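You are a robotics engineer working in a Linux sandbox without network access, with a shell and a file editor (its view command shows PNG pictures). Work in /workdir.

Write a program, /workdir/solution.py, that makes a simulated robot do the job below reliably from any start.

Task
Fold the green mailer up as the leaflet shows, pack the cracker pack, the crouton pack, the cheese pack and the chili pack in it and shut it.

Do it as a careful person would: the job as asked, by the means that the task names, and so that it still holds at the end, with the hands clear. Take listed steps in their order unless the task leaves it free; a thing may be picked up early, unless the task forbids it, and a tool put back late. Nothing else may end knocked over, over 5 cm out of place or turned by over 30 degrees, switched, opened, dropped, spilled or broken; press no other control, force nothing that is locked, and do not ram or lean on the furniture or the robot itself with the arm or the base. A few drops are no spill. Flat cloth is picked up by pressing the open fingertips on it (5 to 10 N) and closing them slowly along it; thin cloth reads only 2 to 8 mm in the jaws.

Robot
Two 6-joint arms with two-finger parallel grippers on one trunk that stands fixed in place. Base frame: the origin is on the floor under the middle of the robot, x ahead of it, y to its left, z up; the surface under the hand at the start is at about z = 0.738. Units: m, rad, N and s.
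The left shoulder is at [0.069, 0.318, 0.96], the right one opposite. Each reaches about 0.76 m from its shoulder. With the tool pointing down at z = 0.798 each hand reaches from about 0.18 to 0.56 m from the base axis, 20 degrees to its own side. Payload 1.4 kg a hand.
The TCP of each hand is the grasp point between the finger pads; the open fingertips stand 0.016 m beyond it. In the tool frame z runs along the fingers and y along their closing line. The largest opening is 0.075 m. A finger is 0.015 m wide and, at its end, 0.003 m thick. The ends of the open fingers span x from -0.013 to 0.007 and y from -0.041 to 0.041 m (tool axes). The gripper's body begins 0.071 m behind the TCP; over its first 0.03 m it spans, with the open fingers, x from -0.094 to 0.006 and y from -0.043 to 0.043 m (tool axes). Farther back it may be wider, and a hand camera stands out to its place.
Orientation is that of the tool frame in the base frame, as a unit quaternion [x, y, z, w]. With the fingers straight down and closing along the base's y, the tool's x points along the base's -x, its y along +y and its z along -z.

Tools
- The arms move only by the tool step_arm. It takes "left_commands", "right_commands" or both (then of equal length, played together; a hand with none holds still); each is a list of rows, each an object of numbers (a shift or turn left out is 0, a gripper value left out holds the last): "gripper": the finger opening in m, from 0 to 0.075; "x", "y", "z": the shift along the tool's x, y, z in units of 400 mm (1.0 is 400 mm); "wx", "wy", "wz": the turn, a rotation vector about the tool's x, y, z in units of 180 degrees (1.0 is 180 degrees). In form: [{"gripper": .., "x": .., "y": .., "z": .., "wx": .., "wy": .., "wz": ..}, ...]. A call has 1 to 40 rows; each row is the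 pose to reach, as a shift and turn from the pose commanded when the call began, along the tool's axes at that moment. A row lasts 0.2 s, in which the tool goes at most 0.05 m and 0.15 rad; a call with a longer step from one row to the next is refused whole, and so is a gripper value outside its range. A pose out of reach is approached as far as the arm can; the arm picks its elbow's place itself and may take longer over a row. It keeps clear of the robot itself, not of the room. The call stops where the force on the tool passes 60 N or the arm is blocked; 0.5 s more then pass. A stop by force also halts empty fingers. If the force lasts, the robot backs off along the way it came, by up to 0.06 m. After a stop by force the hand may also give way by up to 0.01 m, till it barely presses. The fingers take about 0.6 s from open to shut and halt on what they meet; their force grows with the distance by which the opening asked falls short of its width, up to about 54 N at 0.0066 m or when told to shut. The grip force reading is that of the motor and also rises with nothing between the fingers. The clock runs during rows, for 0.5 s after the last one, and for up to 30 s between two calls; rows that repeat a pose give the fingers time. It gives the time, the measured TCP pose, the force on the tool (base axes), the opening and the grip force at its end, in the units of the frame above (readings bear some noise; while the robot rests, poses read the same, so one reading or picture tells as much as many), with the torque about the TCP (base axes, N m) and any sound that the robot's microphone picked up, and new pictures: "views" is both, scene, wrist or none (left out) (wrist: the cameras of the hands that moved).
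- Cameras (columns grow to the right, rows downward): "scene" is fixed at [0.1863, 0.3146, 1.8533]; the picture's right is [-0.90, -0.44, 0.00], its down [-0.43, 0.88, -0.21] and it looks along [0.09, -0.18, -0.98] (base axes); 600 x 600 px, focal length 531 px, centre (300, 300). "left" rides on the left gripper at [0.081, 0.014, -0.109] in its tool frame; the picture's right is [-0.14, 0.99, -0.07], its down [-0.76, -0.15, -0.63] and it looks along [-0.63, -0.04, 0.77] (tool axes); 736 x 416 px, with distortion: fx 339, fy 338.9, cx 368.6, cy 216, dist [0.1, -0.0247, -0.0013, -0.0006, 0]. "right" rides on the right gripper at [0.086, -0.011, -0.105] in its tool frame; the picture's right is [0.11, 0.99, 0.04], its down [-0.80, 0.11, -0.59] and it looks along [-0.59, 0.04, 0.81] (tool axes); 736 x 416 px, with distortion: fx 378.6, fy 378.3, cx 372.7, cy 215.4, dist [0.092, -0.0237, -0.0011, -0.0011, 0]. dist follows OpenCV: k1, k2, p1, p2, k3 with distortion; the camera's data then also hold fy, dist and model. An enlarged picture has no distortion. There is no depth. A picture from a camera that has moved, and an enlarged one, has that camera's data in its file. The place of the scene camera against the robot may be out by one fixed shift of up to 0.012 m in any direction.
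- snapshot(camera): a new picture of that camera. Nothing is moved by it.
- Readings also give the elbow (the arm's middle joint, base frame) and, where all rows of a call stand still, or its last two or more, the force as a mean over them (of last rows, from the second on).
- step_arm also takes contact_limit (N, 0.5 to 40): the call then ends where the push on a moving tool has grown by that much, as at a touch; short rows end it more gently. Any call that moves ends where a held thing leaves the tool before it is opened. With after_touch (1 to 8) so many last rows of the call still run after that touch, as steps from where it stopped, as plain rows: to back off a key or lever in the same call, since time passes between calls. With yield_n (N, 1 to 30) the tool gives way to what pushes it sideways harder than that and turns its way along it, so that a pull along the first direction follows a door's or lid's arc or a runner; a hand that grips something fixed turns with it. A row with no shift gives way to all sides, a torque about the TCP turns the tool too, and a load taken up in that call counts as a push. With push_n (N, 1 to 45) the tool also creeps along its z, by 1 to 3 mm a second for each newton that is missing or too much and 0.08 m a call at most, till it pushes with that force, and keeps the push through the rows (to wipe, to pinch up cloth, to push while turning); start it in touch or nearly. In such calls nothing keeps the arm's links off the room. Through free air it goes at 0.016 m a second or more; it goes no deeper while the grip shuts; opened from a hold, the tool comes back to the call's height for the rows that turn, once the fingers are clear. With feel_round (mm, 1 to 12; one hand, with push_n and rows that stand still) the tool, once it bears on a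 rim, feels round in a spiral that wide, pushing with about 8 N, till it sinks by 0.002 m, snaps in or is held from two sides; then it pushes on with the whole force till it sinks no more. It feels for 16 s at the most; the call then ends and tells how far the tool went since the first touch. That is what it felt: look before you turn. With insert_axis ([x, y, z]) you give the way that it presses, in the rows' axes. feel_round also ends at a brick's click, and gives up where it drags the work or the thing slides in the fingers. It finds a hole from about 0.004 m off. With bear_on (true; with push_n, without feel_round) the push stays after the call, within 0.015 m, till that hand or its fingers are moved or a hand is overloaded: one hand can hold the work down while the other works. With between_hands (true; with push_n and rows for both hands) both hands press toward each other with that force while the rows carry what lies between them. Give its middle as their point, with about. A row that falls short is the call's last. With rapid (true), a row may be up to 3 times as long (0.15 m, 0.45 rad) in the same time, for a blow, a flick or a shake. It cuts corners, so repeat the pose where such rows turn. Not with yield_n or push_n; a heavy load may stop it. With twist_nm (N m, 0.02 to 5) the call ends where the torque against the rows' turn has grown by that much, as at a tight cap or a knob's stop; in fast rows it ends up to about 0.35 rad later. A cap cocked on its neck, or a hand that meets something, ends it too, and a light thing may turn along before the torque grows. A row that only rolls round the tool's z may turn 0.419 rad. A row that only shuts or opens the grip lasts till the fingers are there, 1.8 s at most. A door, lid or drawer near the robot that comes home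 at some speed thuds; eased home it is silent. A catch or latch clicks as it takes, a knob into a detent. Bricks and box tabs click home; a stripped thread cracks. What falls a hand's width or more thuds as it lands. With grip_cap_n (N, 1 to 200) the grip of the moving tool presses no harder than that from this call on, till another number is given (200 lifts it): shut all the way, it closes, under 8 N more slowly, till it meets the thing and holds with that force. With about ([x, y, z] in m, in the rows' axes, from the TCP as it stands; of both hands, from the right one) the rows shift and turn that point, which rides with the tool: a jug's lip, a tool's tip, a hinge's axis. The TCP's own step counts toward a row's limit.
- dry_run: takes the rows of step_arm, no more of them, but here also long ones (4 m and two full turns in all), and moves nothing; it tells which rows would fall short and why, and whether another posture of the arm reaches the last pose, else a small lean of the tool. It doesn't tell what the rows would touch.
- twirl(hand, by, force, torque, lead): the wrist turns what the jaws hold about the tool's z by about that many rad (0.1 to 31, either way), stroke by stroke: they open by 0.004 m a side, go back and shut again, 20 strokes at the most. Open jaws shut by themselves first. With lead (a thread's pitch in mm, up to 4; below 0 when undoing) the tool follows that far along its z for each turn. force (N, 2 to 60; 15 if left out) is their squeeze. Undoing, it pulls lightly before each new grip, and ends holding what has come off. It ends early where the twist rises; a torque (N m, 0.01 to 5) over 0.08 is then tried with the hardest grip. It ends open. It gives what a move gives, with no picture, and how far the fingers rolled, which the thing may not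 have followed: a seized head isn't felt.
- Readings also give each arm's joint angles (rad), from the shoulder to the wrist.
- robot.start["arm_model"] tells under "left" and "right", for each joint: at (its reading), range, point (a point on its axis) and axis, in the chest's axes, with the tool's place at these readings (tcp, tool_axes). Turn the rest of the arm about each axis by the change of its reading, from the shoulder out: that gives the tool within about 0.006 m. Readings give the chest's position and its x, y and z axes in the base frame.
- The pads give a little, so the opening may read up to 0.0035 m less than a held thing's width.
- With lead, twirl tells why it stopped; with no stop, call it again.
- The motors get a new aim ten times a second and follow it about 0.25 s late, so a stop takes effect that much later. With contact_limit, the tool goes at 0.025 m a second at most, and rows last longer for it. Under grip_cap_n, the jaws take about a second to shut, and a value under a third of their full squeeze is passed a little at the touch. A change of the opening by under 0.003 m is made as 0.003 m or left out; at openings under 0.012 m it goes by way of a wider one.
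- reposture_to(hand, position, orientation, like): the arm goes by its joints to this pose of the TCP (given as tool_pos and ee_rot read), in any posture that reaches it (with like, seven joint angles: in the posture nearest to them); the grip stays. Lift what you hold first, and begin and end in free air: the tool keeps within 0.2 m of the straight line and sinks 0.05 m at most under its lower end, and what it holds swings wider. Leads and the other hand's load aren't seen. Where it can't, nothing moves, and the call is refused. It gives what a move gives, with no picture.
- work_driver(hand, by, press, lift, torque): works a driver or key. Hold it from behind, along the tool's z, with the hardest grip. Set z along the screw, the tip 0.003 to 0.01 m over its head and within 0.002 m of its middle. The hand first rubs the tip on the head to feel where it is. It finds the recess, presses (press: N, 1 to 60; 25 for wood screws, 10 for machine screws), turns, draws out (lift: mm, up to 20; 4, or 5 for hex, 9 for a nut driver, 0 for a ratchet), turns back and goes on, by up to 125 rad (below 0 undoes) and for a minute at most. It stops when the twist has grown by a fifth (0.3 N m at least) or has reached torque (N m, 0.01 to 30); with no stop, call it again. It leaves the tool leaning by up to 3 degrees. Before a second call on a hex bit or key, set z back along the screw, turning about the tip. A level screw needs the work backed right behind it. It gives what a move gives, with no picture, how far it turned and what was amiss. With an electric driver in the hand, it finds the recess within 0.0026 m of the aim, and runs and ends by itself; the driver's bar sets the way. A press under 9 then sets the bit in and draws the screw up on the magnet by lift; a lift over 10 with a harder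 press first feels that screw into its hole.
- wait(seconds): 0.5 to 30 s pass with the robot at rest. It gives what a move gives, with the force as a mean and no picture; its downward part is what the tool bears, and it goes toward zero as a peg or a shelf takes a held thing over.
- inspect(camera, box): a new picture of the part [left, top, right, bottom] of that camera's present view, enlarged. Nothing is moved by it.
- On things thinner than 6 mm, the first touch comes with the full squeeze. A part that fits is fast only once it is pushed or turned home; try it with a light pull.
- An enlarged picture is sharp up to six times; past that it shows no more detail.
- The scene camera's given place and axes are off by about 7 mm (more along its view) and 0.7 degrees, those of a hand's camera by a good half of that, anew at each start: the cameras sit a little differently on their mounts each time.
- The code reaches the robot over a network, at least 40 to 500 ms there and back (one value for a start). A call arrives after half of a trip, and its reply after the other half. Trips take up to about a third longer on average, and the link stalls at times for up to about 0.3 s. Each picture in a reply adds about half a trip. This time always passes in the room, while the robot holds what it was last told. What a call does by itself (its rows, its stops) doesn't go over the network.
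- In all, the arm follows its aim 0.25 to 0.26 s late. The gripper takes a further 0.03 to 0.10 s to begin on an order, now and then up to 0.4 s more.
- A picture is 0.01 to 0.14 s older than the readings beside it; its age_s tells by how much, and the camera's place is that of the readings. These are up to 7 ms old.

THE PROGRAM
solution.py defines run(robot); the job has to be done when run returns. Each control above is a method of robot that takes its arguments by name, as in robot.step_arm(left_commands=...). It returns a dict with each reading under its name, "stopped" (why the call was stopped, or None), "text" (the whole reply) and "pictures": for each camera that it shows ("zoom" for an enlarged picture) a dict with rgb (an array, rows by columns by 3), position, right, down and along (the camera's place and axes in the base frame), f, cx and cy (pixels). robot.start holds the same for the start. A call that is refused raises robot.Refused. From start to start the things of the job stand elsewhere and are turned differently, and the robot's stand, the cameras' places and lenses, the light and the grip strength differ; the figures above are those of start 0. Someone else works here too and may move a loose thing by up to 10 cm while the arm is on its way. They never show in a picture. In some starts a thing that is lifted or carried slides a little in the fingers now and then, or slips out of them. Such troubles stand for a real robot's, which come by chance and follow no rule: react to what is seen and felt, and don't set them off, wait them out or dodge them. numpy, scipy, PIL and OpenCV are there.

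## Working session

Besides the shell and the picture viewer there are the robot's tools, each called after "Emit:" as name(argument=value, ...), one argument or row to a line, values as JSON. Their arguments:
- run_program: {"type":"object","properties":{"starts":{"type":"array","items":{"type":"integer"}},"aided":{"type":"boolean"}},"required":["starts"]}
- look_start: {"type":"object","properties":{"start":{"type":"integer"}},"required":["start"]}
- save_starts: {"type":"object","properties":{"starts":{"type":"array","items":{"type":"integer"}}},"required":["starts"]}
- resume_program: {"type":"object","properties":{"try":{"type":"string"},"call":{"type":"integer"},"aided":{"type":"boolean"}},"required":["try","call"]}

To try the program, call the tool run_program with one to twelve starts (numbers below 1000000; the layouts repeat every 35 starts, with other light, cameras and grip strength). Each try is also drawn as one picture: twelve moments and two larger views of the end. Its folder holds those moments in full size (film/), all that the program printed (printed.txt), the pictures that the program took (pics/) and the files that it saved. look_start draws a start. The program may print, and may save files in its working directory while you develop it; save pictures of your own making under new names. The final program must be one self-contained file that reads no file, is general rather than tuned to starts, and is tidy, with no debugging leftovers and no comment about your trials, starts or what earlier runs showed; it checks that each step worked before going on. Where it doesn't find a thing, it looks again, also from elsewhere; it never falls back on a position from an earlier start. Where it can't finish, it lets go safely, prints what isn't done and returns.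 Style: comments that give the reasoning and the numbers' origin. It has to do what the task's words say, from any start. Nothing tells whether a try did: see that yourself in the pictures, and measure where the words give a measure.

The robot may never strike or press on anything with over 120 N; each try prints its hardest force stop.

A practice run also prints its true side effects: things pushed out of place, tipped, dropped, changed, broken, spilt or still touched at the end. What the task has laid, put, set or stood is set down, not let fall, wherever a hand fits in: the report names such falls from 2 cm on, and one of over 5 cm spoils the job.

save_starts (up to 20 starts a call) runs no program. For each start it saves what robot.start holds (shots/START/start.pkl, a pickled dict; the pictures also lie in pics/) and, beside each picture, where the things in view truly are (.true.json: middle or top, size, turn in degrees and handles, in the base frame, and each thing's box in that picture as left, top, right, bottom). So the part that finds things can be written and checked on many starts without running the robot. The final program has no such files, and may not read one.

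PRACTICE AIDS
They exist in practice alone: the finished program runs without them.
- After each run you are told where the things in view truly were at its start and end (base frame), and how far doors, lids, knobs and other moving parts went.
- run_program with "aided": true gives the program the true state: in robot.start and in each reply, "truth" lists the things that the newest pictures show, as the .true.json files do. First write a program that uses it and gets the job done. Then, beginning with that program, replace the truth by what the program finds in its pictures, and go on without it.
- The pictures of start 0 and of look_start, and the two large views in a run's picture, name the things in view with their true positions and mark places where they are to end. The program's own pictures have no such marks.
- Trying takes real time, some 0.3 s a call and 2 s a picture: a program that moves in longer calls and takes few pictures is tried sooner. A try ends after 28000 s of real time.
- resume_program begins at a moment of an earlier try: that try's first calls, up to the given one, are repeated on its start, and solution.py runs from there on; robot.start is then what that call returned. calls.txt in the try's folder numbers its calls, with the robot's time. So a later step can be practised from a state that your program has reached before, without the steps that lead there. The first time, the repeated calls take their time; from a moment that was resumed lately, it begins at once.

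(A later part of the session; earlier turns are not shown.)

```bash
cd /workdir && cat dev/dry3.py dev/full.py dev/hook.py dev/build.py; cat dev/sum.sh
```

```text
"""dry3.py x 'code': dry-run code on the sources, the mailer at x"""
import glob,sys,os
src=''.join(open(f).read() for f in sorted(glob.glob('src/*.py')));lib=open('dev/drylib.py').read().replace('cc[0]<205','cc[0]<225')
exec(src);exec(lib)
Rig=DryRig
SEQ={}
def look(self,sides=(LEFT,RIGHT),target=None,also=(),earlier=(),**r):
    for n in r:
        n=n.replace('_',' ')
        if SEQ.get(n): self.mailer[n]=SEQ[n].pop(0)
    self.withdraw(target,sides);return []
Folder.look=look;Folder.measure=lambda *a,**k:[];DryRig.view=lambda *a:None;Packer.held_off=lambda *a:0;Packer.covers_floor=Folder.pinch=Bench.sight_pack=Bench.holds=lambda *a:True
def new(x=380,y=0,yaw=-90,**k):
    global job
    job=Job(Fake());job.fakew=0;job.table=Table.__new__(Table);job.table.ahead=np.array([1.,0,0]);job.table.edge=x-85;job.mailer.update(x=x,y=y,yaw=yaw);job.mailer.update({n.replace('_',' '):v for n,v in k.items()});job.rig.quiet=True;job.withdraw();job.rig.quiet=False;return job
TRAY={n:90 for n in PANELS if n not in('floor','lid','tuck flap') and 'wing' not in n}
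exec(sys.argv[1] if len(sys.argv)>1 else sys.stdin.read())
def main(job):
    if not DRY: trace(job,globals().get('ZOOMS',()))
    S=[('survey',job.survey),('laid',job.lay_out),('beL',partial(job.back_ear,LEFT)),('beR',partial(job.back_ear,RIGHT)),('fw',job.front_wall)]
    S+=[(n+'LR'[s>0],partial(f,s)) for n,f in(('fe',job.front_ear),('ls',job.lift_side)) for s in(LEFT,RIGHT)]
    S+=[('lw',job.left_wall),('tray',job.right_wall),('packed',job.pack_up),('shut',job.shut)]
    first=[n for n,_ in S].index(CK)+1 if CK else 0
    for n,f in S[first:]:
        t=time.time();f();check(job,n);log('REAL',n,round(time.time()-t))
        if n=='survey': tablemap(job,job.workplace())
        if n=='packed': packs(job)
        if n in(globals().get('LAST'),globals().get('LASTS',{}).get(CK)): break
SEQ={'lid':[46,66,90,90],'tuck flap':[30,90,90]}
# ---------------- dev hooks
import pickle, base64, zlib, builtins, time, traceback, sys
np.set_printoptions(precision=1,suppress=True,linewidth=200)
_log=open('log.txt','w')
def log(*a): builtins.print(*a,file=_log,flush=True)
DRY=False
ABBR=lambda n:''.join(w[0] for w in n.split())
class Proxy:
    def __init__(s,r,n=0):
        s.r=r;s.start=r.start;s.Refused=r.Refused;s.n=n;s.T={};s.fresh=[];s.take(r.start)
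    def take(s,r):
        s.last=r if 'left_tool_pos' in r else s.last
        t=r.get('truth')
        if t:
            if isinstance(t,dict): t=t.get('things',t)
            for x in t: s.T[x['name']]=x
            s.fresh=[x['name'] for x in t]
    def __getattr__(s,name):
        def f(**k):
            s.n+=1
            try: r=getattr(s.r,name)(**k)
            except s.Refused as e: log('   > REFUSED',s.n,name,str(e)[:150]); raise
            s.take(r)
            if name in('step_arm','reposture_to'):
                for l in r['text'].split('\n'):
                    if l.strip() and not l.startswith(('t:','left_','right_','chest','left joints','right joints','stops so')): log('   >',s.n,l[:130])
            return r
        return f
def truth(job,tag=''):
    T=PX.T;m=job.mailer
    o='%s #%d t=%.0f est(%.1f %.1f %.1f) '%(tag,PX.n,PX.last['t'],m['x'],m['y'],m['yaw'])
    if 'green mailer' in PX.fresh: t=T['green mailer'];o+='d(%.1f %.1f %.1f %.1f) tilt%g '%(t['centre'][0]*1000-m['x'],t['centre'][1]*1000-m['y'],t['foot_top_z'][0]*1000-m['z'],wrap(t['yaw']-m['yaw']),t['tilt'])
    for n in list(PANELS)[1:]:
        k='green mailer '+n;t=T[k]['now'] if k in PX.fresh else None
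        if abs(m[n])>1 or abs(t or 0)>1: o+='%s=%s/%.0f '%(ABBR(n),'?' if t is None else '%.0f'%t,m[n])
    log(o)
def hand(job,side,tag=''):
    a=job.arms[side];p,R=a.place();m=job.mailer
    log('  ',tag,a.name[0],'tip',m.local(p),'off',(p-a.aim.tip)@m.axes,'F',np.array(PX.last[a.name+'_ft_force'])@m.axes,'w %.1f'%a.width)
def zoom(job,P=(0,0,40),size=380):
    if not hasattr(job,'_cam'): job._cam=job.rig.overview()
    v=job._cam;p=job.mailer.at(*P);u=v.pixels(p);h=min(size*v.lens[0,0]/((p-v.position)@v.axes[:,2])/2,299);u=np.clip(u,h,600-h)
    PX.inspect(camera='scene',box=[int(u[0]-h),int(u[1]-h),int(u[0]+h),int(u[1]+h)])
def plain(o):
    if isinstance(o,Thing): return ('T',type(o).__name__,dict(o))
    if isinstance(o,View): return ('O','View',dict(lens=o.lens,position=o.position,axes=o.axes))
    if isinstance(o,(Aim,Arm,Table)): return ('O',type(o).__name__,{k:plain(v) for k,v in vars(o).items() if k!='grid'})
    if isinstance(o,list): return [plain(x) for x in o]
    if isinstance(o,dict): return {k:plain(v) for k,v in o.items()}
    return o
def unplain(o):
    if isinstance(o,tuple) and len(o)==3 and isinstance(o[0],str):
        c=globals()[o[1]]
        if o[0]=='T': return c(o[2])
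        x=c.__new__(c);vars(x).update(unplain(o[2]));return x
    if isinstance(o,list): return [unplain(x) for x in o]
    if isinstance(o,dict): return {k:unplain(v) for k,v in o.items()}
    return o
def check(job,name):
    job.rig.note(job.rig.robot.wait(seconds=.5));job._t=PX.last['t']
    pickle.dump((PX.n,plain({k:v for k,v in vars(job).items() if k not in('rig','batches')})),open('ck_%s.pkl'%name,'wb'));truth(job,'CK '+name)
def begin(robot,cls):
    global PX,CK
    n,d=0,None
    if STATE and robot.start['t']>0:
        g=Rig(robot);C=[(c,)+pickle.loads(zlib.decompress(base64.b64decode(s))) for c,s in STATE]
        CK,n,d=min(C,key=lambda c:abs(c[2].get('_t',robot.start['t'])-robot.start['t'])+sum(abs(unplain(c[2]['arms'])[s].read-g.arms[s].read).sum() for s in g.arms));log('CK',CK,'resumed',n)
    PX=Proxy(robot,n);job=cls(PX)
    if d:
        vars(job).update(unplain(d));job.rig.arms=job.arms;[vars(a).setdefault('trim',np.zeros(6)) for a in job.arms.values()];job.table.grid=table_grid(job.mailer['z']);job.goal=job.goal or job.workplace()
    return job
_move=Rig.move
def _m(self,paths,**o):
    for s,p in paths.items():
        g=[self.arms[s].margin(a) for a in p]
        if min(g)<0: log('   > LIMIT',PX.n+1,SIDE_NAME[s],np.argmin(g),np.degrees(self.arms[s].command(p[int(np.argmin(g))])),sys._getframe(2).f_code.co_name)
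    return _move(self,paths,**o)
Rig.move=_m
def overlay(thing,views,name):
    ims=[]
    for v in views:
        d=thing.draw(v);x=v.rgb[...,::-1].copy();x[(d==1)&(v.mask<.5)&(v.known>0)]=(0,0,255);x[(d==0)&(v.mask>.5)&(v.known>0)]=(255,0,0);ims.append(x)
    H=max(i.shape[0] for i in ims);cv2.imwrite('ov_%03d_%s.jpg'%(PX.n,name),np.hstack([np.pad(i,((0,H-i.shape[0]),(0,0),(0,0))) for i in ims]))
def tablemap(job,goal):
    t=job.table;x=np.dstack([t.top*120]*3).astype(np.uint8)
    x[panel_at(job.mailer.local(t.grid))>=0]=(0,160,0);x[panel_at(goal.local(t.grid))>=0]+=np.uint8((100,0,0))
    a=t.grid@t.ahead;x[(abs(a-t.edge)<3)|(abs(a-t.leaflet)<3)]=(0,255,255)
    for p in job.packs: l=abs(p.local(t.grid));x[(l[...,0]<p['length']/2)&(l[...,1]<p['width']/2)]=(0,0,255)
    cv2.imwrite('map.png',x.transpose(1,0,2)[::-1,::-1])
    log('table yaw',t.yaw,'edge %.0f leaflet %.0f'%(t.edge,t.leaflet),'goal',goal['x'],goal['y'],goal['yaw'],'packs',[np.array([p[k] for k in('x','y','yaw','length','width')]).round() for p in job.packs])
def run(robot):
    job=begin(robot,Job if 'Job' in globals() else Folder);t=time.time()
    try: main(job)
    except Trouble as e: log('TROUBLE',e)
    except Exception: log(traceback.format_exc()[-700:])
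    log('real',round(time.time()-t),'cpu',round(time.process_time()),'MB',__import__('resource').getrusage(0).ru_maxrss//1024)
def trace(job,zooms=(),size=330,P=(0,0,30)):
    """log truth after every move; zoom after moves made by the named functions"""
    mv=Rig.move
    def m(self,paths,**o):
        f=sys._getframe(1);f=f.f_back if f.f_code.co_name in('go','braced') else f
        if f.f_code.co_name=='come_down' and f.f_lineno-f.f_code.co_firstlineno>4: f=f.f_back
        r=mv(self,paths,**o);name=f.f_code.co_name
        if name not in('withdraw','calibrate','come_down','settle','lift_off'):
            s=list(paths)[0];a=job.arms[s];p=a.place()[0];M=job.mailer;T=PX.T
            o='  #%d %s:%d %s tip%s off%s w%.0f '%(PX.n,name,f.f_lineno-f.f_code.co_firstlineno,a.name[0],M.local(p).round().astype(int),((p-a.aim.tip)@M.axes).round().astype(int),a.width)
            o+='F%s '%push(job,s)
            if 'green mailer' in PX.fresh: t=T['green mailer'];d=M.local(np.array(t['centre'])*1000);o+='d(%.0f %.0f %.0f)%s '%(d[0],d[1],wrap(t['yaw']-M['yaw']),' TILT%d'%t['tilt'] if t['tilt'] else '')
            o+=' '.join('%s=%.0f'%(ABBR(n[13:]),T[n]['now']) for n in sorted(PX.fresh) if abs(T[n].get('now',0))>1)
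            log(o.replace('[ ','[').replace('[ ','[').replace('   ',' ').replace('  ',' '))
            if name in zooms: zoom(job,P,size)
        return r
    Rig.move=m
    lk=Folder.measure
    def look(self,*a,**k):
        t=time.process_time();m0=dict(self.mailer);v=lk(self,*a,**k)
        open('lk_%03d.pkz'%PX.n,'wb').write(zlib.compress(pickle.dumps(dict(prior=m0,post=dict(self.mailer),k=k,also=a[1:],T={n:PX.T[n] for n in PX.T},fresh=PX.fresh,views=[dict(lens=x.lens,position=x.position,axes=x.axes,mask=np.float16(x.mask),known=np.uint8(x.known),free=np.uint8(x.free),rgb=cv2.imencode('.jpg',x.rgb,[1,97])[1]) for x in v]))))
        truth(self,'LOOK %.1fs'%(time.process_time()-t));overlay(self.mailer,v,'look');return v
    Folder.measure=look
def push(job,s):
    a=job.arms[s];w=1/np.array([170,500,300,40,45,40.]);return (np.linalg.lstsq(a.chain(a.read,a.aim.at)[2]*w[:,None],w*JOINT_SPRING*(a.command(a.aim)-a.trim-a.read),rcond=None)[0]@job.mailer.axes).round(1)
def peek(job,side,P,size):
    if DRY: return
    v=job.rig.view(side);p=job.mailer.at(*P);u=v.pixels(p);h=size*v.lens[0,0]/((p-v.position)@v.axes[:,2])/2;u=np.clip(u,h,np.array(v.mask.shape[::-1])-h)
    return job.rig.view(side,[int(u[0]-h),int(u[1]-h),int(u[0]+h),int(u[1]+h)])
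def ang(job,*names,z=True):
    if DRY: return
    if z and any('green mailer '+n not in PX.fresh for n in names): zoom(job)
    log('   A',PX.n,*['%s=%.1f%s'%(ABBR(n),PX.T['green mailer '+n]['now'],'' if 'green mailer '+n in PX.fresh else '?') for n in names if 'green mailer '+n in PX.T])
def packs(job,tag=''):
    if DRY: return
    log('   P',PX.n,tag,*['%s%s %.0f t%.0f%s'%(n[:3],job.mailer.local(np.array(t['centre'])*1000).round().astype(int),wrap(t['yaw']-job.mailer['yaw'],180),t.get('tilt',0),'' if n in PX.fresh else '?') for n,t in sorted(PX.T.items()) if n.endswith('pack')])
import sys,glob,base64,zlib,pickle,os
# build.py final | build.py exp [runprefix[,runprefix] checkpoint]
src=''.join(open(f).read() for f in sorted(glob.glob('src/*.py')))
if sys.argv[1]!='final':
    st=[]
    if len(sys.argv)>2:
        for f in [f for r in sys.argv[2].split(',') for c in sys.argv[3].split(',') for f in sorted(glob.glob('runs/%s/ck_%s.pkl'%(r if 'start' in r else r+'*',c)))]:
            b=open(f,'rb').read();st.append((f.split('ck_')[1][:-4],base64.b64encode(zlib.compress(b)).decode()));print(f.split('/')[1],st[-1][0],pickle.loads(b)[0],end='; ')
    src+='STATE=%r\nCK=None\n%s\n'%(st,os.environ.get('X',''))+open('dev/hook.py').read()+open('dev/%s.py'%sys.argv[1]).read()
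open('solution.py','w').write(src.rstrip()+'\n');compile(src,'solution.py','exec')
#!/bin/bash
# sum.sh run : one short block per start
for d in $(ls -d runs/$1_start* | sort -V); do echo "== ${d#runs/}: $(grep -oE '^CK [a-zA-Z]+ #[0-9]+' $d/log.txt | sed 's/CK //; s/ #/:/' | tr '\n' ' ') | $(grep -E '^(TROUBLE|real|[A-Za-z]*Error)' $d/log.txt | tr '\n' ' ' | cut -c1-170)"; grep -E '^   > ' $d/log.txt | grep -v 'heard: click' | sed -E 's/ hand ?: row.? [0-9, -]+ \(row [0-9]+: the arm would//; s/stopped in row [0-9]+ //; s/^   >//; s/; short by.*//; s/\[.*\]//' | cut -c1-70 | head -${N:-6} | tr '\n' ';'; echo; done
```

```bash
cd /workdir && cat src/b_vision.py
```

```text
# ---------------------------------------------------------------- seeing the mailer

class View:
    """A picture without distortion, with its camera and its pixels sorted by colour."""

    def __init__(self, picture, arm=None):
        self.lens = np.array([[picture["f"], 0, picture["cx"] - 0.5],
                              [0, picture.get("fy", picture["f"]), picture["cy"] - 0.5],
                              [0, 0, 1]])
        self.rgb = np.ascontiguousarray(picture["rgb"], np.uint8)
        if picture.get("dist") is not None:
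            self.rgb = cv2.undistort(self.rgb, self.lens, np.array(picture["dist"], float))
        self.arm = arm
        self.given = (arm and arm.read, 1000 * np.array(picture["position"]),
                      np.array([picture["right"], picture["down"], picture["along"]]).T)
        self.place_camera()
        self.free = np.uint8(self.rgb.any(-1))          # what the hand itself doesn't hide
        for part in hand_shape(arm.width, 4)[:3] if arm else ():
            tip, axes = arm.place()
            cv2.fillPoly(self.free, [cv2.convexHull(np.int32(self.pixels(tip + part @ axes.T)))], 0)
        self.sort_pixels()

    def sort_pixels(self):
        """Sets the masks of the board, the table, the packs, and of what tells of the board."""
        # Of their summed channels, the board has about 0.12 more green than red, and the table
        # and the board's cut edges at least 0.14 more red than blue.
        red, green, blue = cv2.split(cv2.GaussianBlur(self.rgb.astype(np.float32), (0, 0), 0.7))
        total = red + green + blue + 20
        warmth = (red - blue) / total
        greenness = (green - red) / total * ((warmth < 0.17) & (green > blue))
        board = np.median(np.append(greenness[greenness > 0.065], 0.12))
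        self.mask = np.float32(np.clip((greenness / board - 0.25) / 0.3, 0, 1))
        known = np.uint8((self.mask > 0.5) | (warmth > 0.07))
        known = cv2.erode(cv2.dilate(known, np.ones((5, 5))), np.ones((7, 7))) * self.free
        # In log colour ratios, the wood, grey things and their blends lie within 0.05 of one
        # line, and the packs' yellow, orange, red and blue 0.15 to 1 away from it.
        logs = np.log(cv2.GaussianBlur(self.rgb.astype(np.float32), (0, 0), 1) + 10)
        ratios = logs[..., :2] - logs[..., 1:]
        wood = np.median(np.vstack([ratios[(known > 0) & (self.mask < 0.1)], [0.25, 0.25]]), 0)
        share = np.clip(ratios @ wood / (wood @ wood), 0, 1.15)
        oddness = np.linalg.norm(ratios - share[..., None] * wood, axis=-1) * (self.mask < 0.3)
        self.hue = np.int16(wrap(heading(np.moveaxis(ratios, -1, 0)) + 30))    # rises from blue to yellow
        self.wood = (share > 0.6) * self.free
        self.vivid = (oddness > 0.125) * self.free
        # Gloss may give the yellow pack's top the very hue of the wood. But it is 0.3 or more
        # lighter than the wood around it, whose planks differ by about 0.1.
        light = logs[..., 0]
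        ground = np.where(self.wood, light, np.median(np.append(light[self.wood > 0], 5)))
        ground = cv2.medianBlur(np.uint8(45 * ground[::4, ::4] + 0.5), 61) / 45
        lighter = np.maximum(light - cv2.resize(ground, light.shape[::-1]), 0)
        pale = (np.hypot(oddness / 0.09, lighter / 0.2) > 1) & (self.wood | (red > 245))
        self.tinted = self.vivid | pale * self.free
        # What is neither board nor table (the robot, a pack) may hide either, and tells nothing.
        packs = cv2.dilate(cv2.erode(self.vivid, np.ones((7, 7))), np.ones((13, 13)))
        self.known = known * (1 - packs)

    def place_camera(self):
        self.position, self.axes = self.arm.camera(*self.given) if self.arm else self.given[1:]

    def pixels(self, points):
        local = (points - self.position) @ self.axes
        depth = np.maximum(local[..., 2:], 10)
        return local[..., :2] / depth * np.diag(self.lens)[:2] + self.lens[:2, 2]

    def spot(self, pixel, height):
        """The point at this height that a pixel shows."""
        ray = self.axes @ np.linalg.solve(self.lens, (*pixel, 1))
        return self.position + ray * (height - self.position[2]) / min(ray[2], -1e-3)

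    def sample(self, image, points):
        """The image's values at a grid of points; 0 outside the picture."""
        return cv2.remap(image, self.pixels(points).astype(np.float32), None, cv2.INTER_LINEAR)


def blank_panels():
    """The die-cut as measured in pictures of the flat blank: for each panel its parent, the
    way it extends from its crease, the crease's distance that way, and its outline. X runs
    along the mailer to its right and Y toward the lid, from the middle of its floor."""
    def both(*half):
        return list(half) + [(-x, y) for x, y in reversed(half)]

    panels = {
        "floor": (None, None, None, both((103.2, -64), (103.2, 64))),
        "front wall": ("floor", (0, -1), 64, both(
            (100, -64), (100, -126.4), (11, -126.4), (9.5, -121), (4, -116))),
        "back wall": ("floor", (0, 1), 64, both((100, 64), (100, 127.1))),
        "lid": ("back wall", (0, 1), 127.1, both((92.2, 127.1), (92.2, 251.7))),
        "tuck flap": ("lid", (0, 1), 251.7, both(
            (87.7, 251.7), (87.7, 290), (82, 302.5), (69, 309.6))),
    }
    ear = [(100, 66.3), (155, 66.3), (159.5, 71.7), (159.5, 109), (134, 123), (100, 125.3)]
    for side, word in SIDE_NAME.items():
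        for name, parent, crease, outline in (
                ("front ear", "front wall", 100, [(x, -y) for x, y in ear]),
                ("back ear", "back wall", 100, ear),
                ("outer wall", "floor", 103.2,
                 [(103.2, -65.3), (166.3, -65.3), (166.3, 65.3), (103.2, 65.3)]),
                ("wall top", word + " outer wall", 166.3,
                 [(166.3, -63), (173.1, -61), (173.1, 61), (166.3, 63)]),
                ("inner wall", word + " wall top", 173.1,
                 [(173.1, -61), (233.8, -58), (233.8, 58), (173.1, 61)]),
                ("lid wing", "lid", 92.2,
                 [(92.2, 130), (102, 131.8), (109.3, 135.5), (120, 144), (130, 156), (146, 182),
                  (146, 226.5), (92.2, 246)])):
            panels[word + " " + name] = (parent, (side, 0), crease,
                                         [(side * x, y) for x, y in outline])
    return panels


BOARD = 3.0
PANELS = blank_panels()
OUTLINES = [np.array([(x, y, 0) for x, y in panel[3]], float) for panel in PANELS.values()]
CORNERS = np.concatenate(OUTLINES)
PANEL_NUMBERS = np.arange(len(PANELS))[:, None]
PANEL_MAP = np.full((701, 701), -1, np.int32)    # the panel at each mm of the flat blank
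for _index, _outline in enumerate(OUTLINES):
    cv2.fillPoly(PANEL_MAP, [np.int32(16 * (_outline[:, :2] + 350))], _index, shift=4)


def panel_at(points):
    cells = np.clip(points[..., :2] + 350.5, 0, 700).astype(int)
    return PANEL_MAP[cells[..., 1], cells[..., 0]]


def cut_edges():
    """The cut edges in short pieces, and the slots: their panels, corners and outward directions."""
    names, pieces = list(PANELS), []
    for index, outline in enumerate(OUTLINES):
        sense = np.sign(cv2.contourArea(np.float32(outline[:, :2]), oriented=True))
        for a, b in zip(outline, np.roll(outline, -1, 0)):
            length = np.linalg.norm(b - a)
            out = sense * np.cross(b - a, UP) / length
            marks = np.linspace(a, b, int(length / 10) + 2)
            for c, d in zip(marks, marks[1:]):
                other = panel_at((c + d) / 2 + 2 * out)
                if other < 0 or not (PANELS[names[other]][0] == names[index]
                                     or PANELS[names[index]][0] == names[other]):
                    half = UP * BOARD / 2
                    pieces.append((index, [c - half, d - half, d + half, c + half], out))
    slot = np.array([(94.9, 21, 1.5), (98.5, 21, 1.5), (98.5, 46.3, 1.5), (94.9, 46.3, 1.5)])
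    pieces += [(0, slot * (x, y, 1), UP) for x in (-1, 1) for y in (-1, 1)]
    return [np.array(column) for column in zip(*pieces)]


EDGE_PANEL, EDGE_CORNERS, EDGE_OUT = cut_edges()
STANCE = ("x", "y", "yaw")
POSE = ("x", "y", "z", "roll", "pitch", "yaw")


class Thing(dict):
    """The values that describe a thing (z is the table's height), found by drawing it as a
    view would show it and comparing that with the view's mask."""

    def __missing__(self, name):
        return 0.0

    def but(self, changes):
        return type(self)({**self, **changes})

    @property
    def axes(self):
        return rx(self["roll"]) @ ry(self["pitch"]) @ rz(self["yaw"])

    def at(self, *point):
        """A point of the thing's frame (Z from the table) in the base frame."""
        return np.array([self["x"], self["y"], self["z"]]) + self.axes @ point

    def local(self, point):
        return (point - self.at(0, 0, 0)) @ self.axes

    def aim(self, point, axes, force=(0, 0, 0), **more):
        """An aim given in the thing's frame."""
        return Aim(self.at(*point), self.axes @ axes, self.axes @ force, **more)

    def misfit(self, views, blur):
        """The difference between drawing and pictures, smoothed over blur pixels."""
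        parts = []
        for view in views:
            gap = (self.draw(view) - view.mask) * view.known
            gap = cv2.resize(gap, None, fx=1 / blur, fy=1 / blur, interpolation=cv2.INTER_AREA)
            parts.append(blur * cv2.GaussianBlur(gap, (0, 0), 1).ravel())
        return np.concatenate(parts)

    def mismatch(self, views, blur=2):
        """About the number of pixels that the drawing gets wrong."""
        return float(np.sum(self.misfit(views, blur) ** 2))

    def scanned(self, views, choices, blur=3):
        """This thing with that one of the choices of changes that the views bear out best."""
        return min(map(self.but, choices), key=lambda thing: thing.mismatch(views, blur))

    def fitted(self, views, names, blurs=(8, 4, 2)):
        """This thing with the named values fitted to the views, from coarse to fine."""
        # Each unit moves the outline by about a millimetre.
        units = np.array([0.3 if name in POSE[3:] else 1.0 for name in names])
        best = self

        def moved(by):
            return best.but({name: best[name] + d for name, d in zip(names, by * units)})

        for blur in blurs:
            gap = best.misfit(views, blur)
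            for _ in range(8):
                slopes = np.array([moved(d).misfit(views, blur) - moved(-d).misfit(views, blur)
                                   for d in np.eye(len(names)) * blur / 4]) / (blur / 2)
                # The damping leaves alone what the views don't show.
                step = -np.linalg.solve(slopes @ slopes.T + np.eye(len(names)) / blur, slopes @ gap)
                trials = [(thing.misfit(views, blur), thing)
                          for thing in (moved(step * gain) for gain in (0.5, 1, 2))]
                trial_gap, trial = min(trials, key=lambda pair: pair[0] @ pair[0])
                if trial_gap @ trial_gap >= gap @ gap:
                    break
                gap, best = trial_gap, trial
                if np.abs(step).max() < blur / 10:
                    break
        return best


class Mailer(Thing):
    """The mailer's pose and, under each panel's name, how far its crease is folded."""

    def off(self, other):
        """How far the floor's back corners lie from the other's, at most."""
        return max(np.linalg.norm((self.at(x, 64, 0) - other.at(x, 64, 0))[:2]) for x in (-100, 100))

    def frames(self):
        """The turns and the shifts that take the flat blank's points to each panel."""
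        frames = {"floor": (self.axes, self.at(0, 0, BOARD / 2))}
        for name, (parent, way, crease, _) in list(PANELS.items())[1:]:
            axes, shift = frames[parent]
            pivot = crease * np.array([*way, 0])
            folded = axes @ turn(np.radians(self[name]) * np.array([way[1], -way[0], 0]))
            frames[name] = (folded, shift + (axes - folded) @ pivot)
        return [np.array(column) for column in zip(*frames.values())]

    def crossed(self, starts, ends):
        """For each panel and each of these lines, whether the line passes through the panel."""
        axes, shifts = self.frames()
        starts, ends = ((points - shifts[:, None]) @ axes for points in (starts, ends))
        share = starts[..., 2] / (starts[..., 2] - ends[..., 2] + 1e-9)
        hits = panel_at(starts + share[..., None] * (ends - starts))
        return (hits == PANEL_NUMBERS) & (share > 0) & (share < 1)

    def draw(self, view):
        """1 where the view would show the green faces, else 0."""
        axes, shifts = self.frames()
        image = np.zeros(view.mask.shape, np.uint8)
        for outline, frame, shift in zip(OUTLINES, axes, shifts):
            for face in (-BOARD / 2, BOARD / 2):
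                corners = view.pixels((outline + face * UP) @ frame.T + shift)
                cv2.fillPoly(image, [np.int32(16 * corners)], 1, shift=4)
        # Cut edges are tan. One shows if it faces the camera and no other panel lies between.
        quads = EDGE_CORNERS @ axes[EDGE_PANEL].transpose(0, 2, 1) + shifts[EDGE_PANEL, None]
        eyes = np.einsum("pi,pij->pj", view.position - shifts, axes)
        facing = np.sum((eyes[EDGE_PANEL] - EDGE_CORNERS.mean(1)) * EDGE_OUT, 1) > 0
        quads, others = quads[facing], EDGE_PANEL[facing] != PANEL_NUMBERS
        hidden = (self.crossed(quads.mean(1), view.position) & others).any(0)
        if not hidden.all():
            cv2.fillPoly(image, np.int32(16 * view.pixels(quads[~hidden])), 0, shift=4)
        return image

    def doubt(self, views):
        """The share of its drawing that the views don't show as board; all, if they hide it."""
        drawn = [self.draw(view) * view.known for view in views]
        green = sum(np.sum(part * view.mask) for part, view in zip(drawn, views))
        return 1 - green / max(sum(map(np.sum, drawn)), 4000)

    def in_way_of(self, aim):
        """Whether the hand would come within 3 mm of a raised panel at this aim."""
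        for part in hand_shape(aim.grip, 3):
            corners = aim.tip + part @ aim.axes.T
            corners[:, 2] = np.maximum(corners[:, 2], self["z"] + 2 * BOARD)
            if self.crossed(*corners[np.triu_indices(len(part), 1), :]).any():
                return True
        return False

    def shadow(self, grid):
        """1 in the cells of a map of the table that the mailer covers, else 0."""
        image = np.zeros(grid.shape[:2], np.uint8)
        for outline, axes, shift in zip(OUTLINES, *self.frames()):
            cells = (outline @ axes.T + shift - grid[0, 0])[:, :2] / CELL
            cv2.fillPoly(image, [np.int32(16 * cells)], 1, shift=4)
        return image


CELL = 5.0                             # of the maps of the table seen from above


def table_grid(height):
    x, y = np.meshgrid(np.arange(-150, 1100, CELL), np.arange(-750, 950, CELL))
    return np.dstack([x, y, np.full_like(x, height)])


def find_blank(view, height):
    """Searches the whole table for the flat blank; None if the view shows too little of it."""
    grid = table_grid(height)
    votes = view.sample((2 * view.mask - 1) * view.known, grid)
    reach = int(350 / CELL)
    x, y = np.meshgrid(*[CELL * np.arange(-reach, reach + 1)] * 2)
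    found = []
    for yaw in range(-270, 90, 4):
        shape = np.float32(panel_at(np.dstack([x, y, 0 * x]) @ rz(yaw)) >= 0)
        pattern = 2 * shape - cv2.dilate(shape, np.ones((7, 7)))
        _, score, _, (column, row) = cv2.minMaxLoc(cv2.matchTemplate(votes, pattern, cv2.TM_CCORR))
        found.append((score / np.abs(pattern).sum(), yaw, *grid[row + reach, column + reach]))
    score, yaw, x, y, z = max(found)
    return Mailer(x=x, y=y, z=z, yaw=yaw) if score > 0.35 else None


def sight_blank(view, guess):
    """The flat blank's place and axes in the camera's frame; None if it doesn't fit well."""
    for start in (guess, None):
        start = start or find_blank(view, guess["z"])
        if start:
            seen = start.fitted([view], STANCE, (16,)).fitted([view], POSE)
            if np.sum(seen.draw(view) * view.known) > 15000 and seen.doubt([view]) < 0.04:
                return (seen.at(0, 0, 0) - view.position) @ view.axes, view.axes.T @ seen.axes
    return None


def calibrate(arms, batches):
    """Sets the arms' errors so that all sightings of a batch agree on one blank, lying level.

    A batch is a list of (view, place, axes) as sight_blank gives them. Returns the last blank."""
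    def seen(view, place, axes):
        view.place_camera()
        return view.position + view.axes @ place, view.axes @ axes

    def gaps(values):
        for arm, error in zip(arms, np.split(values[:count], 2)):
            arm.error = error * ERROR_SIZE
        rows = [values[:count]]
        for batch, (x, y, yaw) in zip(batches, values[count + 1:].reshape(-1, 3)):
            for place, axes in (seen(*sighting) for sighting in batch):
                # One sighting is good to about 1 mm and 0.2 degrees; wild ones count less.
                gap = np.r_[place - (x, y, values[count]), turn_of(axes @ rz(-yaw)) / 0.0035]
                rows.append(gap / (1 + gap @ gap / 25) ** 0.25)
        return np.concatenate(rows)

    count = 2 * len(ERROR_SIZE)
    firsts = [seen(*batch[0]) for batch in batches]
    start = np.concatenate([arm.error / ERROR_SIZE for arm in arms] + [firsts[0][0][2:]]
                           + [(*place[:2], heading(axes[:, 0])) for place, axes in firsts])
    values = start + least_squares(lambda d: gaps(start + d), 0 * start, method="lm",
                                   ftol=1e-3).x
    gaps(values)
    return Mailer(x=values[-3], y=values[-2], z=values[count], yaw=wrap(values[-1] + 90) - 90)


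# ---------------------------------------------------------------- seeing the table and the packs

PACK_HEIGHT = 17.0                     # all four, within 2 mm


class Pack(Thing):
    """A pack lying flat, its length along its X."""

    @property
    def area(self):
        return self["length"] * self["width"]

    def covers(self, point, margin):
        return all(np.abs(self.local(point))[:2] < np.array([self["length"], self["width"]]) / 2 + margin)

    def draw(self, view):
        corners = np.array([self.at(x * self["length"], y * self["width"], z) for x in (-0.5, 0.5)
                            for y in (-0.5, 0.5) for z in (0, PACK_HEIGHT)])
        hull = cv2.convexHull(np.int32(16 * view.pixels(corners)))
        return cv2.fillPoly(np.zeros(view.mask.shape, np.uint8), [hull], 1, shift=4)


def distance(one, other):
    return np.hypot(one["x"] - other["x"], one["y"] - other["y"])


def outlines_of(mask):
    return cv2.findContours(np.uint8(mask), cv2.RETR_EXTERNAL, cv2.CHAIN_APPROX_NONE)[0]


def pack_around(points, height):
    """The smallest pack that covers these points of the table."""
    (x, y), (a, b), yaw = cv2.minAreaRect(np.float32(points)[:, :2].copy())
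    return Pack(x=x, y=y, z=height, yaw=yaw + 90 * (b > a), length=max(a, b), width=min(a, b))


def packs_of(pixels, clear, view, height, split=True):
    """The packs that the patches of these pixels show, where the view is clear."""
    packs = []
    pixels = cv2.morphologyEx(pixels, cv2.MORPH_OPEN, np.ones((3, 3)))
    for outline in outlines_of(cv2.morphologyEx(pixels, cv2.MORPH_CLOSE, np.ones((5, 5)))):
        hull = cv2.convexHull(outline)
        pack = pack_around([view.spot(pixel, height + PACK_HEIGHT) for pixel in hull[:, 0]], height)
        if pack["width"] < 25 or pack["length"] > 220:
            continue
        patch = copy(view)
        patch.mask, patch.known = cv2.fillPoly(0 * view.mask, [hull], 1), clear
        pack = pack.fitted([patch], STANCE + ("length", "width"), (4, 2))
        if pack["width"] > pack["length"]:
            pack.update(length=pack["width"], width=pack["length"], yaw=pack["yaw"] + 90)
        # One pack's hues span up to 20 degrees, and those of any two lie over 30 apart.
        low, high = np.percentile(view.hue[pixels * patch.mask > 0], (15, 85))
        if split and high - low > 27:
            parts = [pixels * patch.mask * (sign * (view.hue - (low + high) / 2) > 0) for sign in (-1, 1)]
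            pair = [pack for part, other in (parts, parts[::-1]) for pack in packs_of(
                part, clear * (1 - cv2.dilate(other, np.ones((5, 5)))), view, height, False)]
            if len(pair) == 2 and distance(*pair) > 30:
                packs += pair
                continue
        if (45 < pack["length"] < 98 and 30 < pack["width"] < 60
                and pack.mismatch([patch]) < 0.06 * patch.mask.sum()):
            rim = cv2.erode(view.free, np.ones((7, 7)), borderValue=0)[outline[:, 0, 1], outline[:, 0, 0]]
            packs.append(pack.but(dict(whole=rim.mean() > 0.85)))
    return packs


def packs_in(view, height, without=()):
    """The packs that a near view shows on ground of this height, less the given ones."""
    clear = view.free
    for pack in without:
        clear = clear * (1 - cv2.dilate(pack.draw(view), np.ones((11, 11))))
    packs, pale = (packs_of(pixels * clear, clear, view, height) for pixels in (view.vivid, view.tinted))
    # The vivid pixels give the truer outline, unless they are only a part of the pack.
    pale = [seen for seen in pale
            if all(distance(seen, pack) > 35 or seen.area > 1.13 * pack.area for pack in packs)]
    return pale + [pack for pack in packs if all(distance(seen, pack) > 35 for seen in pale)]


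class Table:
    """A map of the table: where it is bare, and where things of a pack's colour and size lie."""

    def __init__(self, views, blank):
        self.grid = table_grid(blank["z"])
        total, wood, vivid = np.zeros((3, *self.grid.shape[:2]))
        for view in views:
            # Steep, near views count most; the scene camera, which is uncalibrated, least.
            away = view.position - self.grid
            weight = (away[..., 2] / np.sum(away ** 2, -1) * 400) ** 2 * (1 if view.arm else 0.01)
            total += weight * view.sample(view.free, self.grid)
            wood += weight * view.sample(view.wood, self.grid)
            vivid += weight * view.sample(view.vivid | view.tinted * view.wood,
                                          self.grid + UP * PACK_HEIGHT / 2)
        top = np.uint8((wood > 0.6 * total) | (panel_at(blank.local(self.grid)) >= 0))
        self.packs = []
        for outline in outlines_of(cv2.morphologyEx(np.uint8(vivid > 0.4 * total), cv2.MORPH_CLOSE,
                                                    np.ones((3, 3)))):
            pack = pack_around(self.grid[outline[:, 0, 1], outline[:, 0, 0]], blank["z"])
            patch = cv2.fillPoly(0 * top, [outline], 1)
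            around = cv2.dilate(patch, np.ones((15, 15))) > patch
            if (20 < pack["width"] and 35 < pack["length"] < 125 and top[around].mean() > 0.55
                    and distance(pack, blank) < 620):
                self.packs.append(pack)
                top |= patch
        self.top = cv2.morphologyEx(top, cv2.MORPH_CLOSE, np.ones((5, 5)))
        self.find_strip(total > 0, blank)
        self.top[self.grid @ self.ahead < self.edge] = 0        # where the blank overhangs

    def find_strip(self, seen, blank):
        """The widest free strip before the robot: from the table's edge to the leaflet."""
        middle = blank.at(0, 60, 0)
        others = self.grid[seen & (cv2.morphologyEx(1 - self.top, cv2.MORPH_OPEN,
                                                    np.ones((7, 7))) > 0)]
        strips = []
        for yaw in range(-45, 46):
            ahead, aside = ((others - middle) @ rz(yaw)).T[:2]
            ahead = np.append(ahead[np.abs(aside) < 280], (-400, 500))
            near, far = ahead[ahead < 0].max(), ahead[ahead > 0].min()
            strips.append((far - near, yaw, near, far))
        _, self.yaw, near, far = max(strips)
        self.ahead = rz(self.yaw)[:, 0]
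        self.edge, self.leaflet = middle @ self.ahead + (near, far)

    def room(self, points):
        """How far points lie within the table's top."""
        return self.depth_in(self.top, points)

    def clearance(self, mailers, points):
        """How far points lie from the mailer in any of these poses."""
        return self.depth_in(1 - np.max([mailer.shadow(self.grid) for mailer in mailers], 0), points)

    def depth_in(self, area, points):
        cells = np.int32((np.array(points) - self.grid[0, 0]) / CELL + 0.5)
        return CELL * cv2.distanceTransform(area, cv2.DIST_L2, 5)[cells[..., 1], cells[..., 0]]
```

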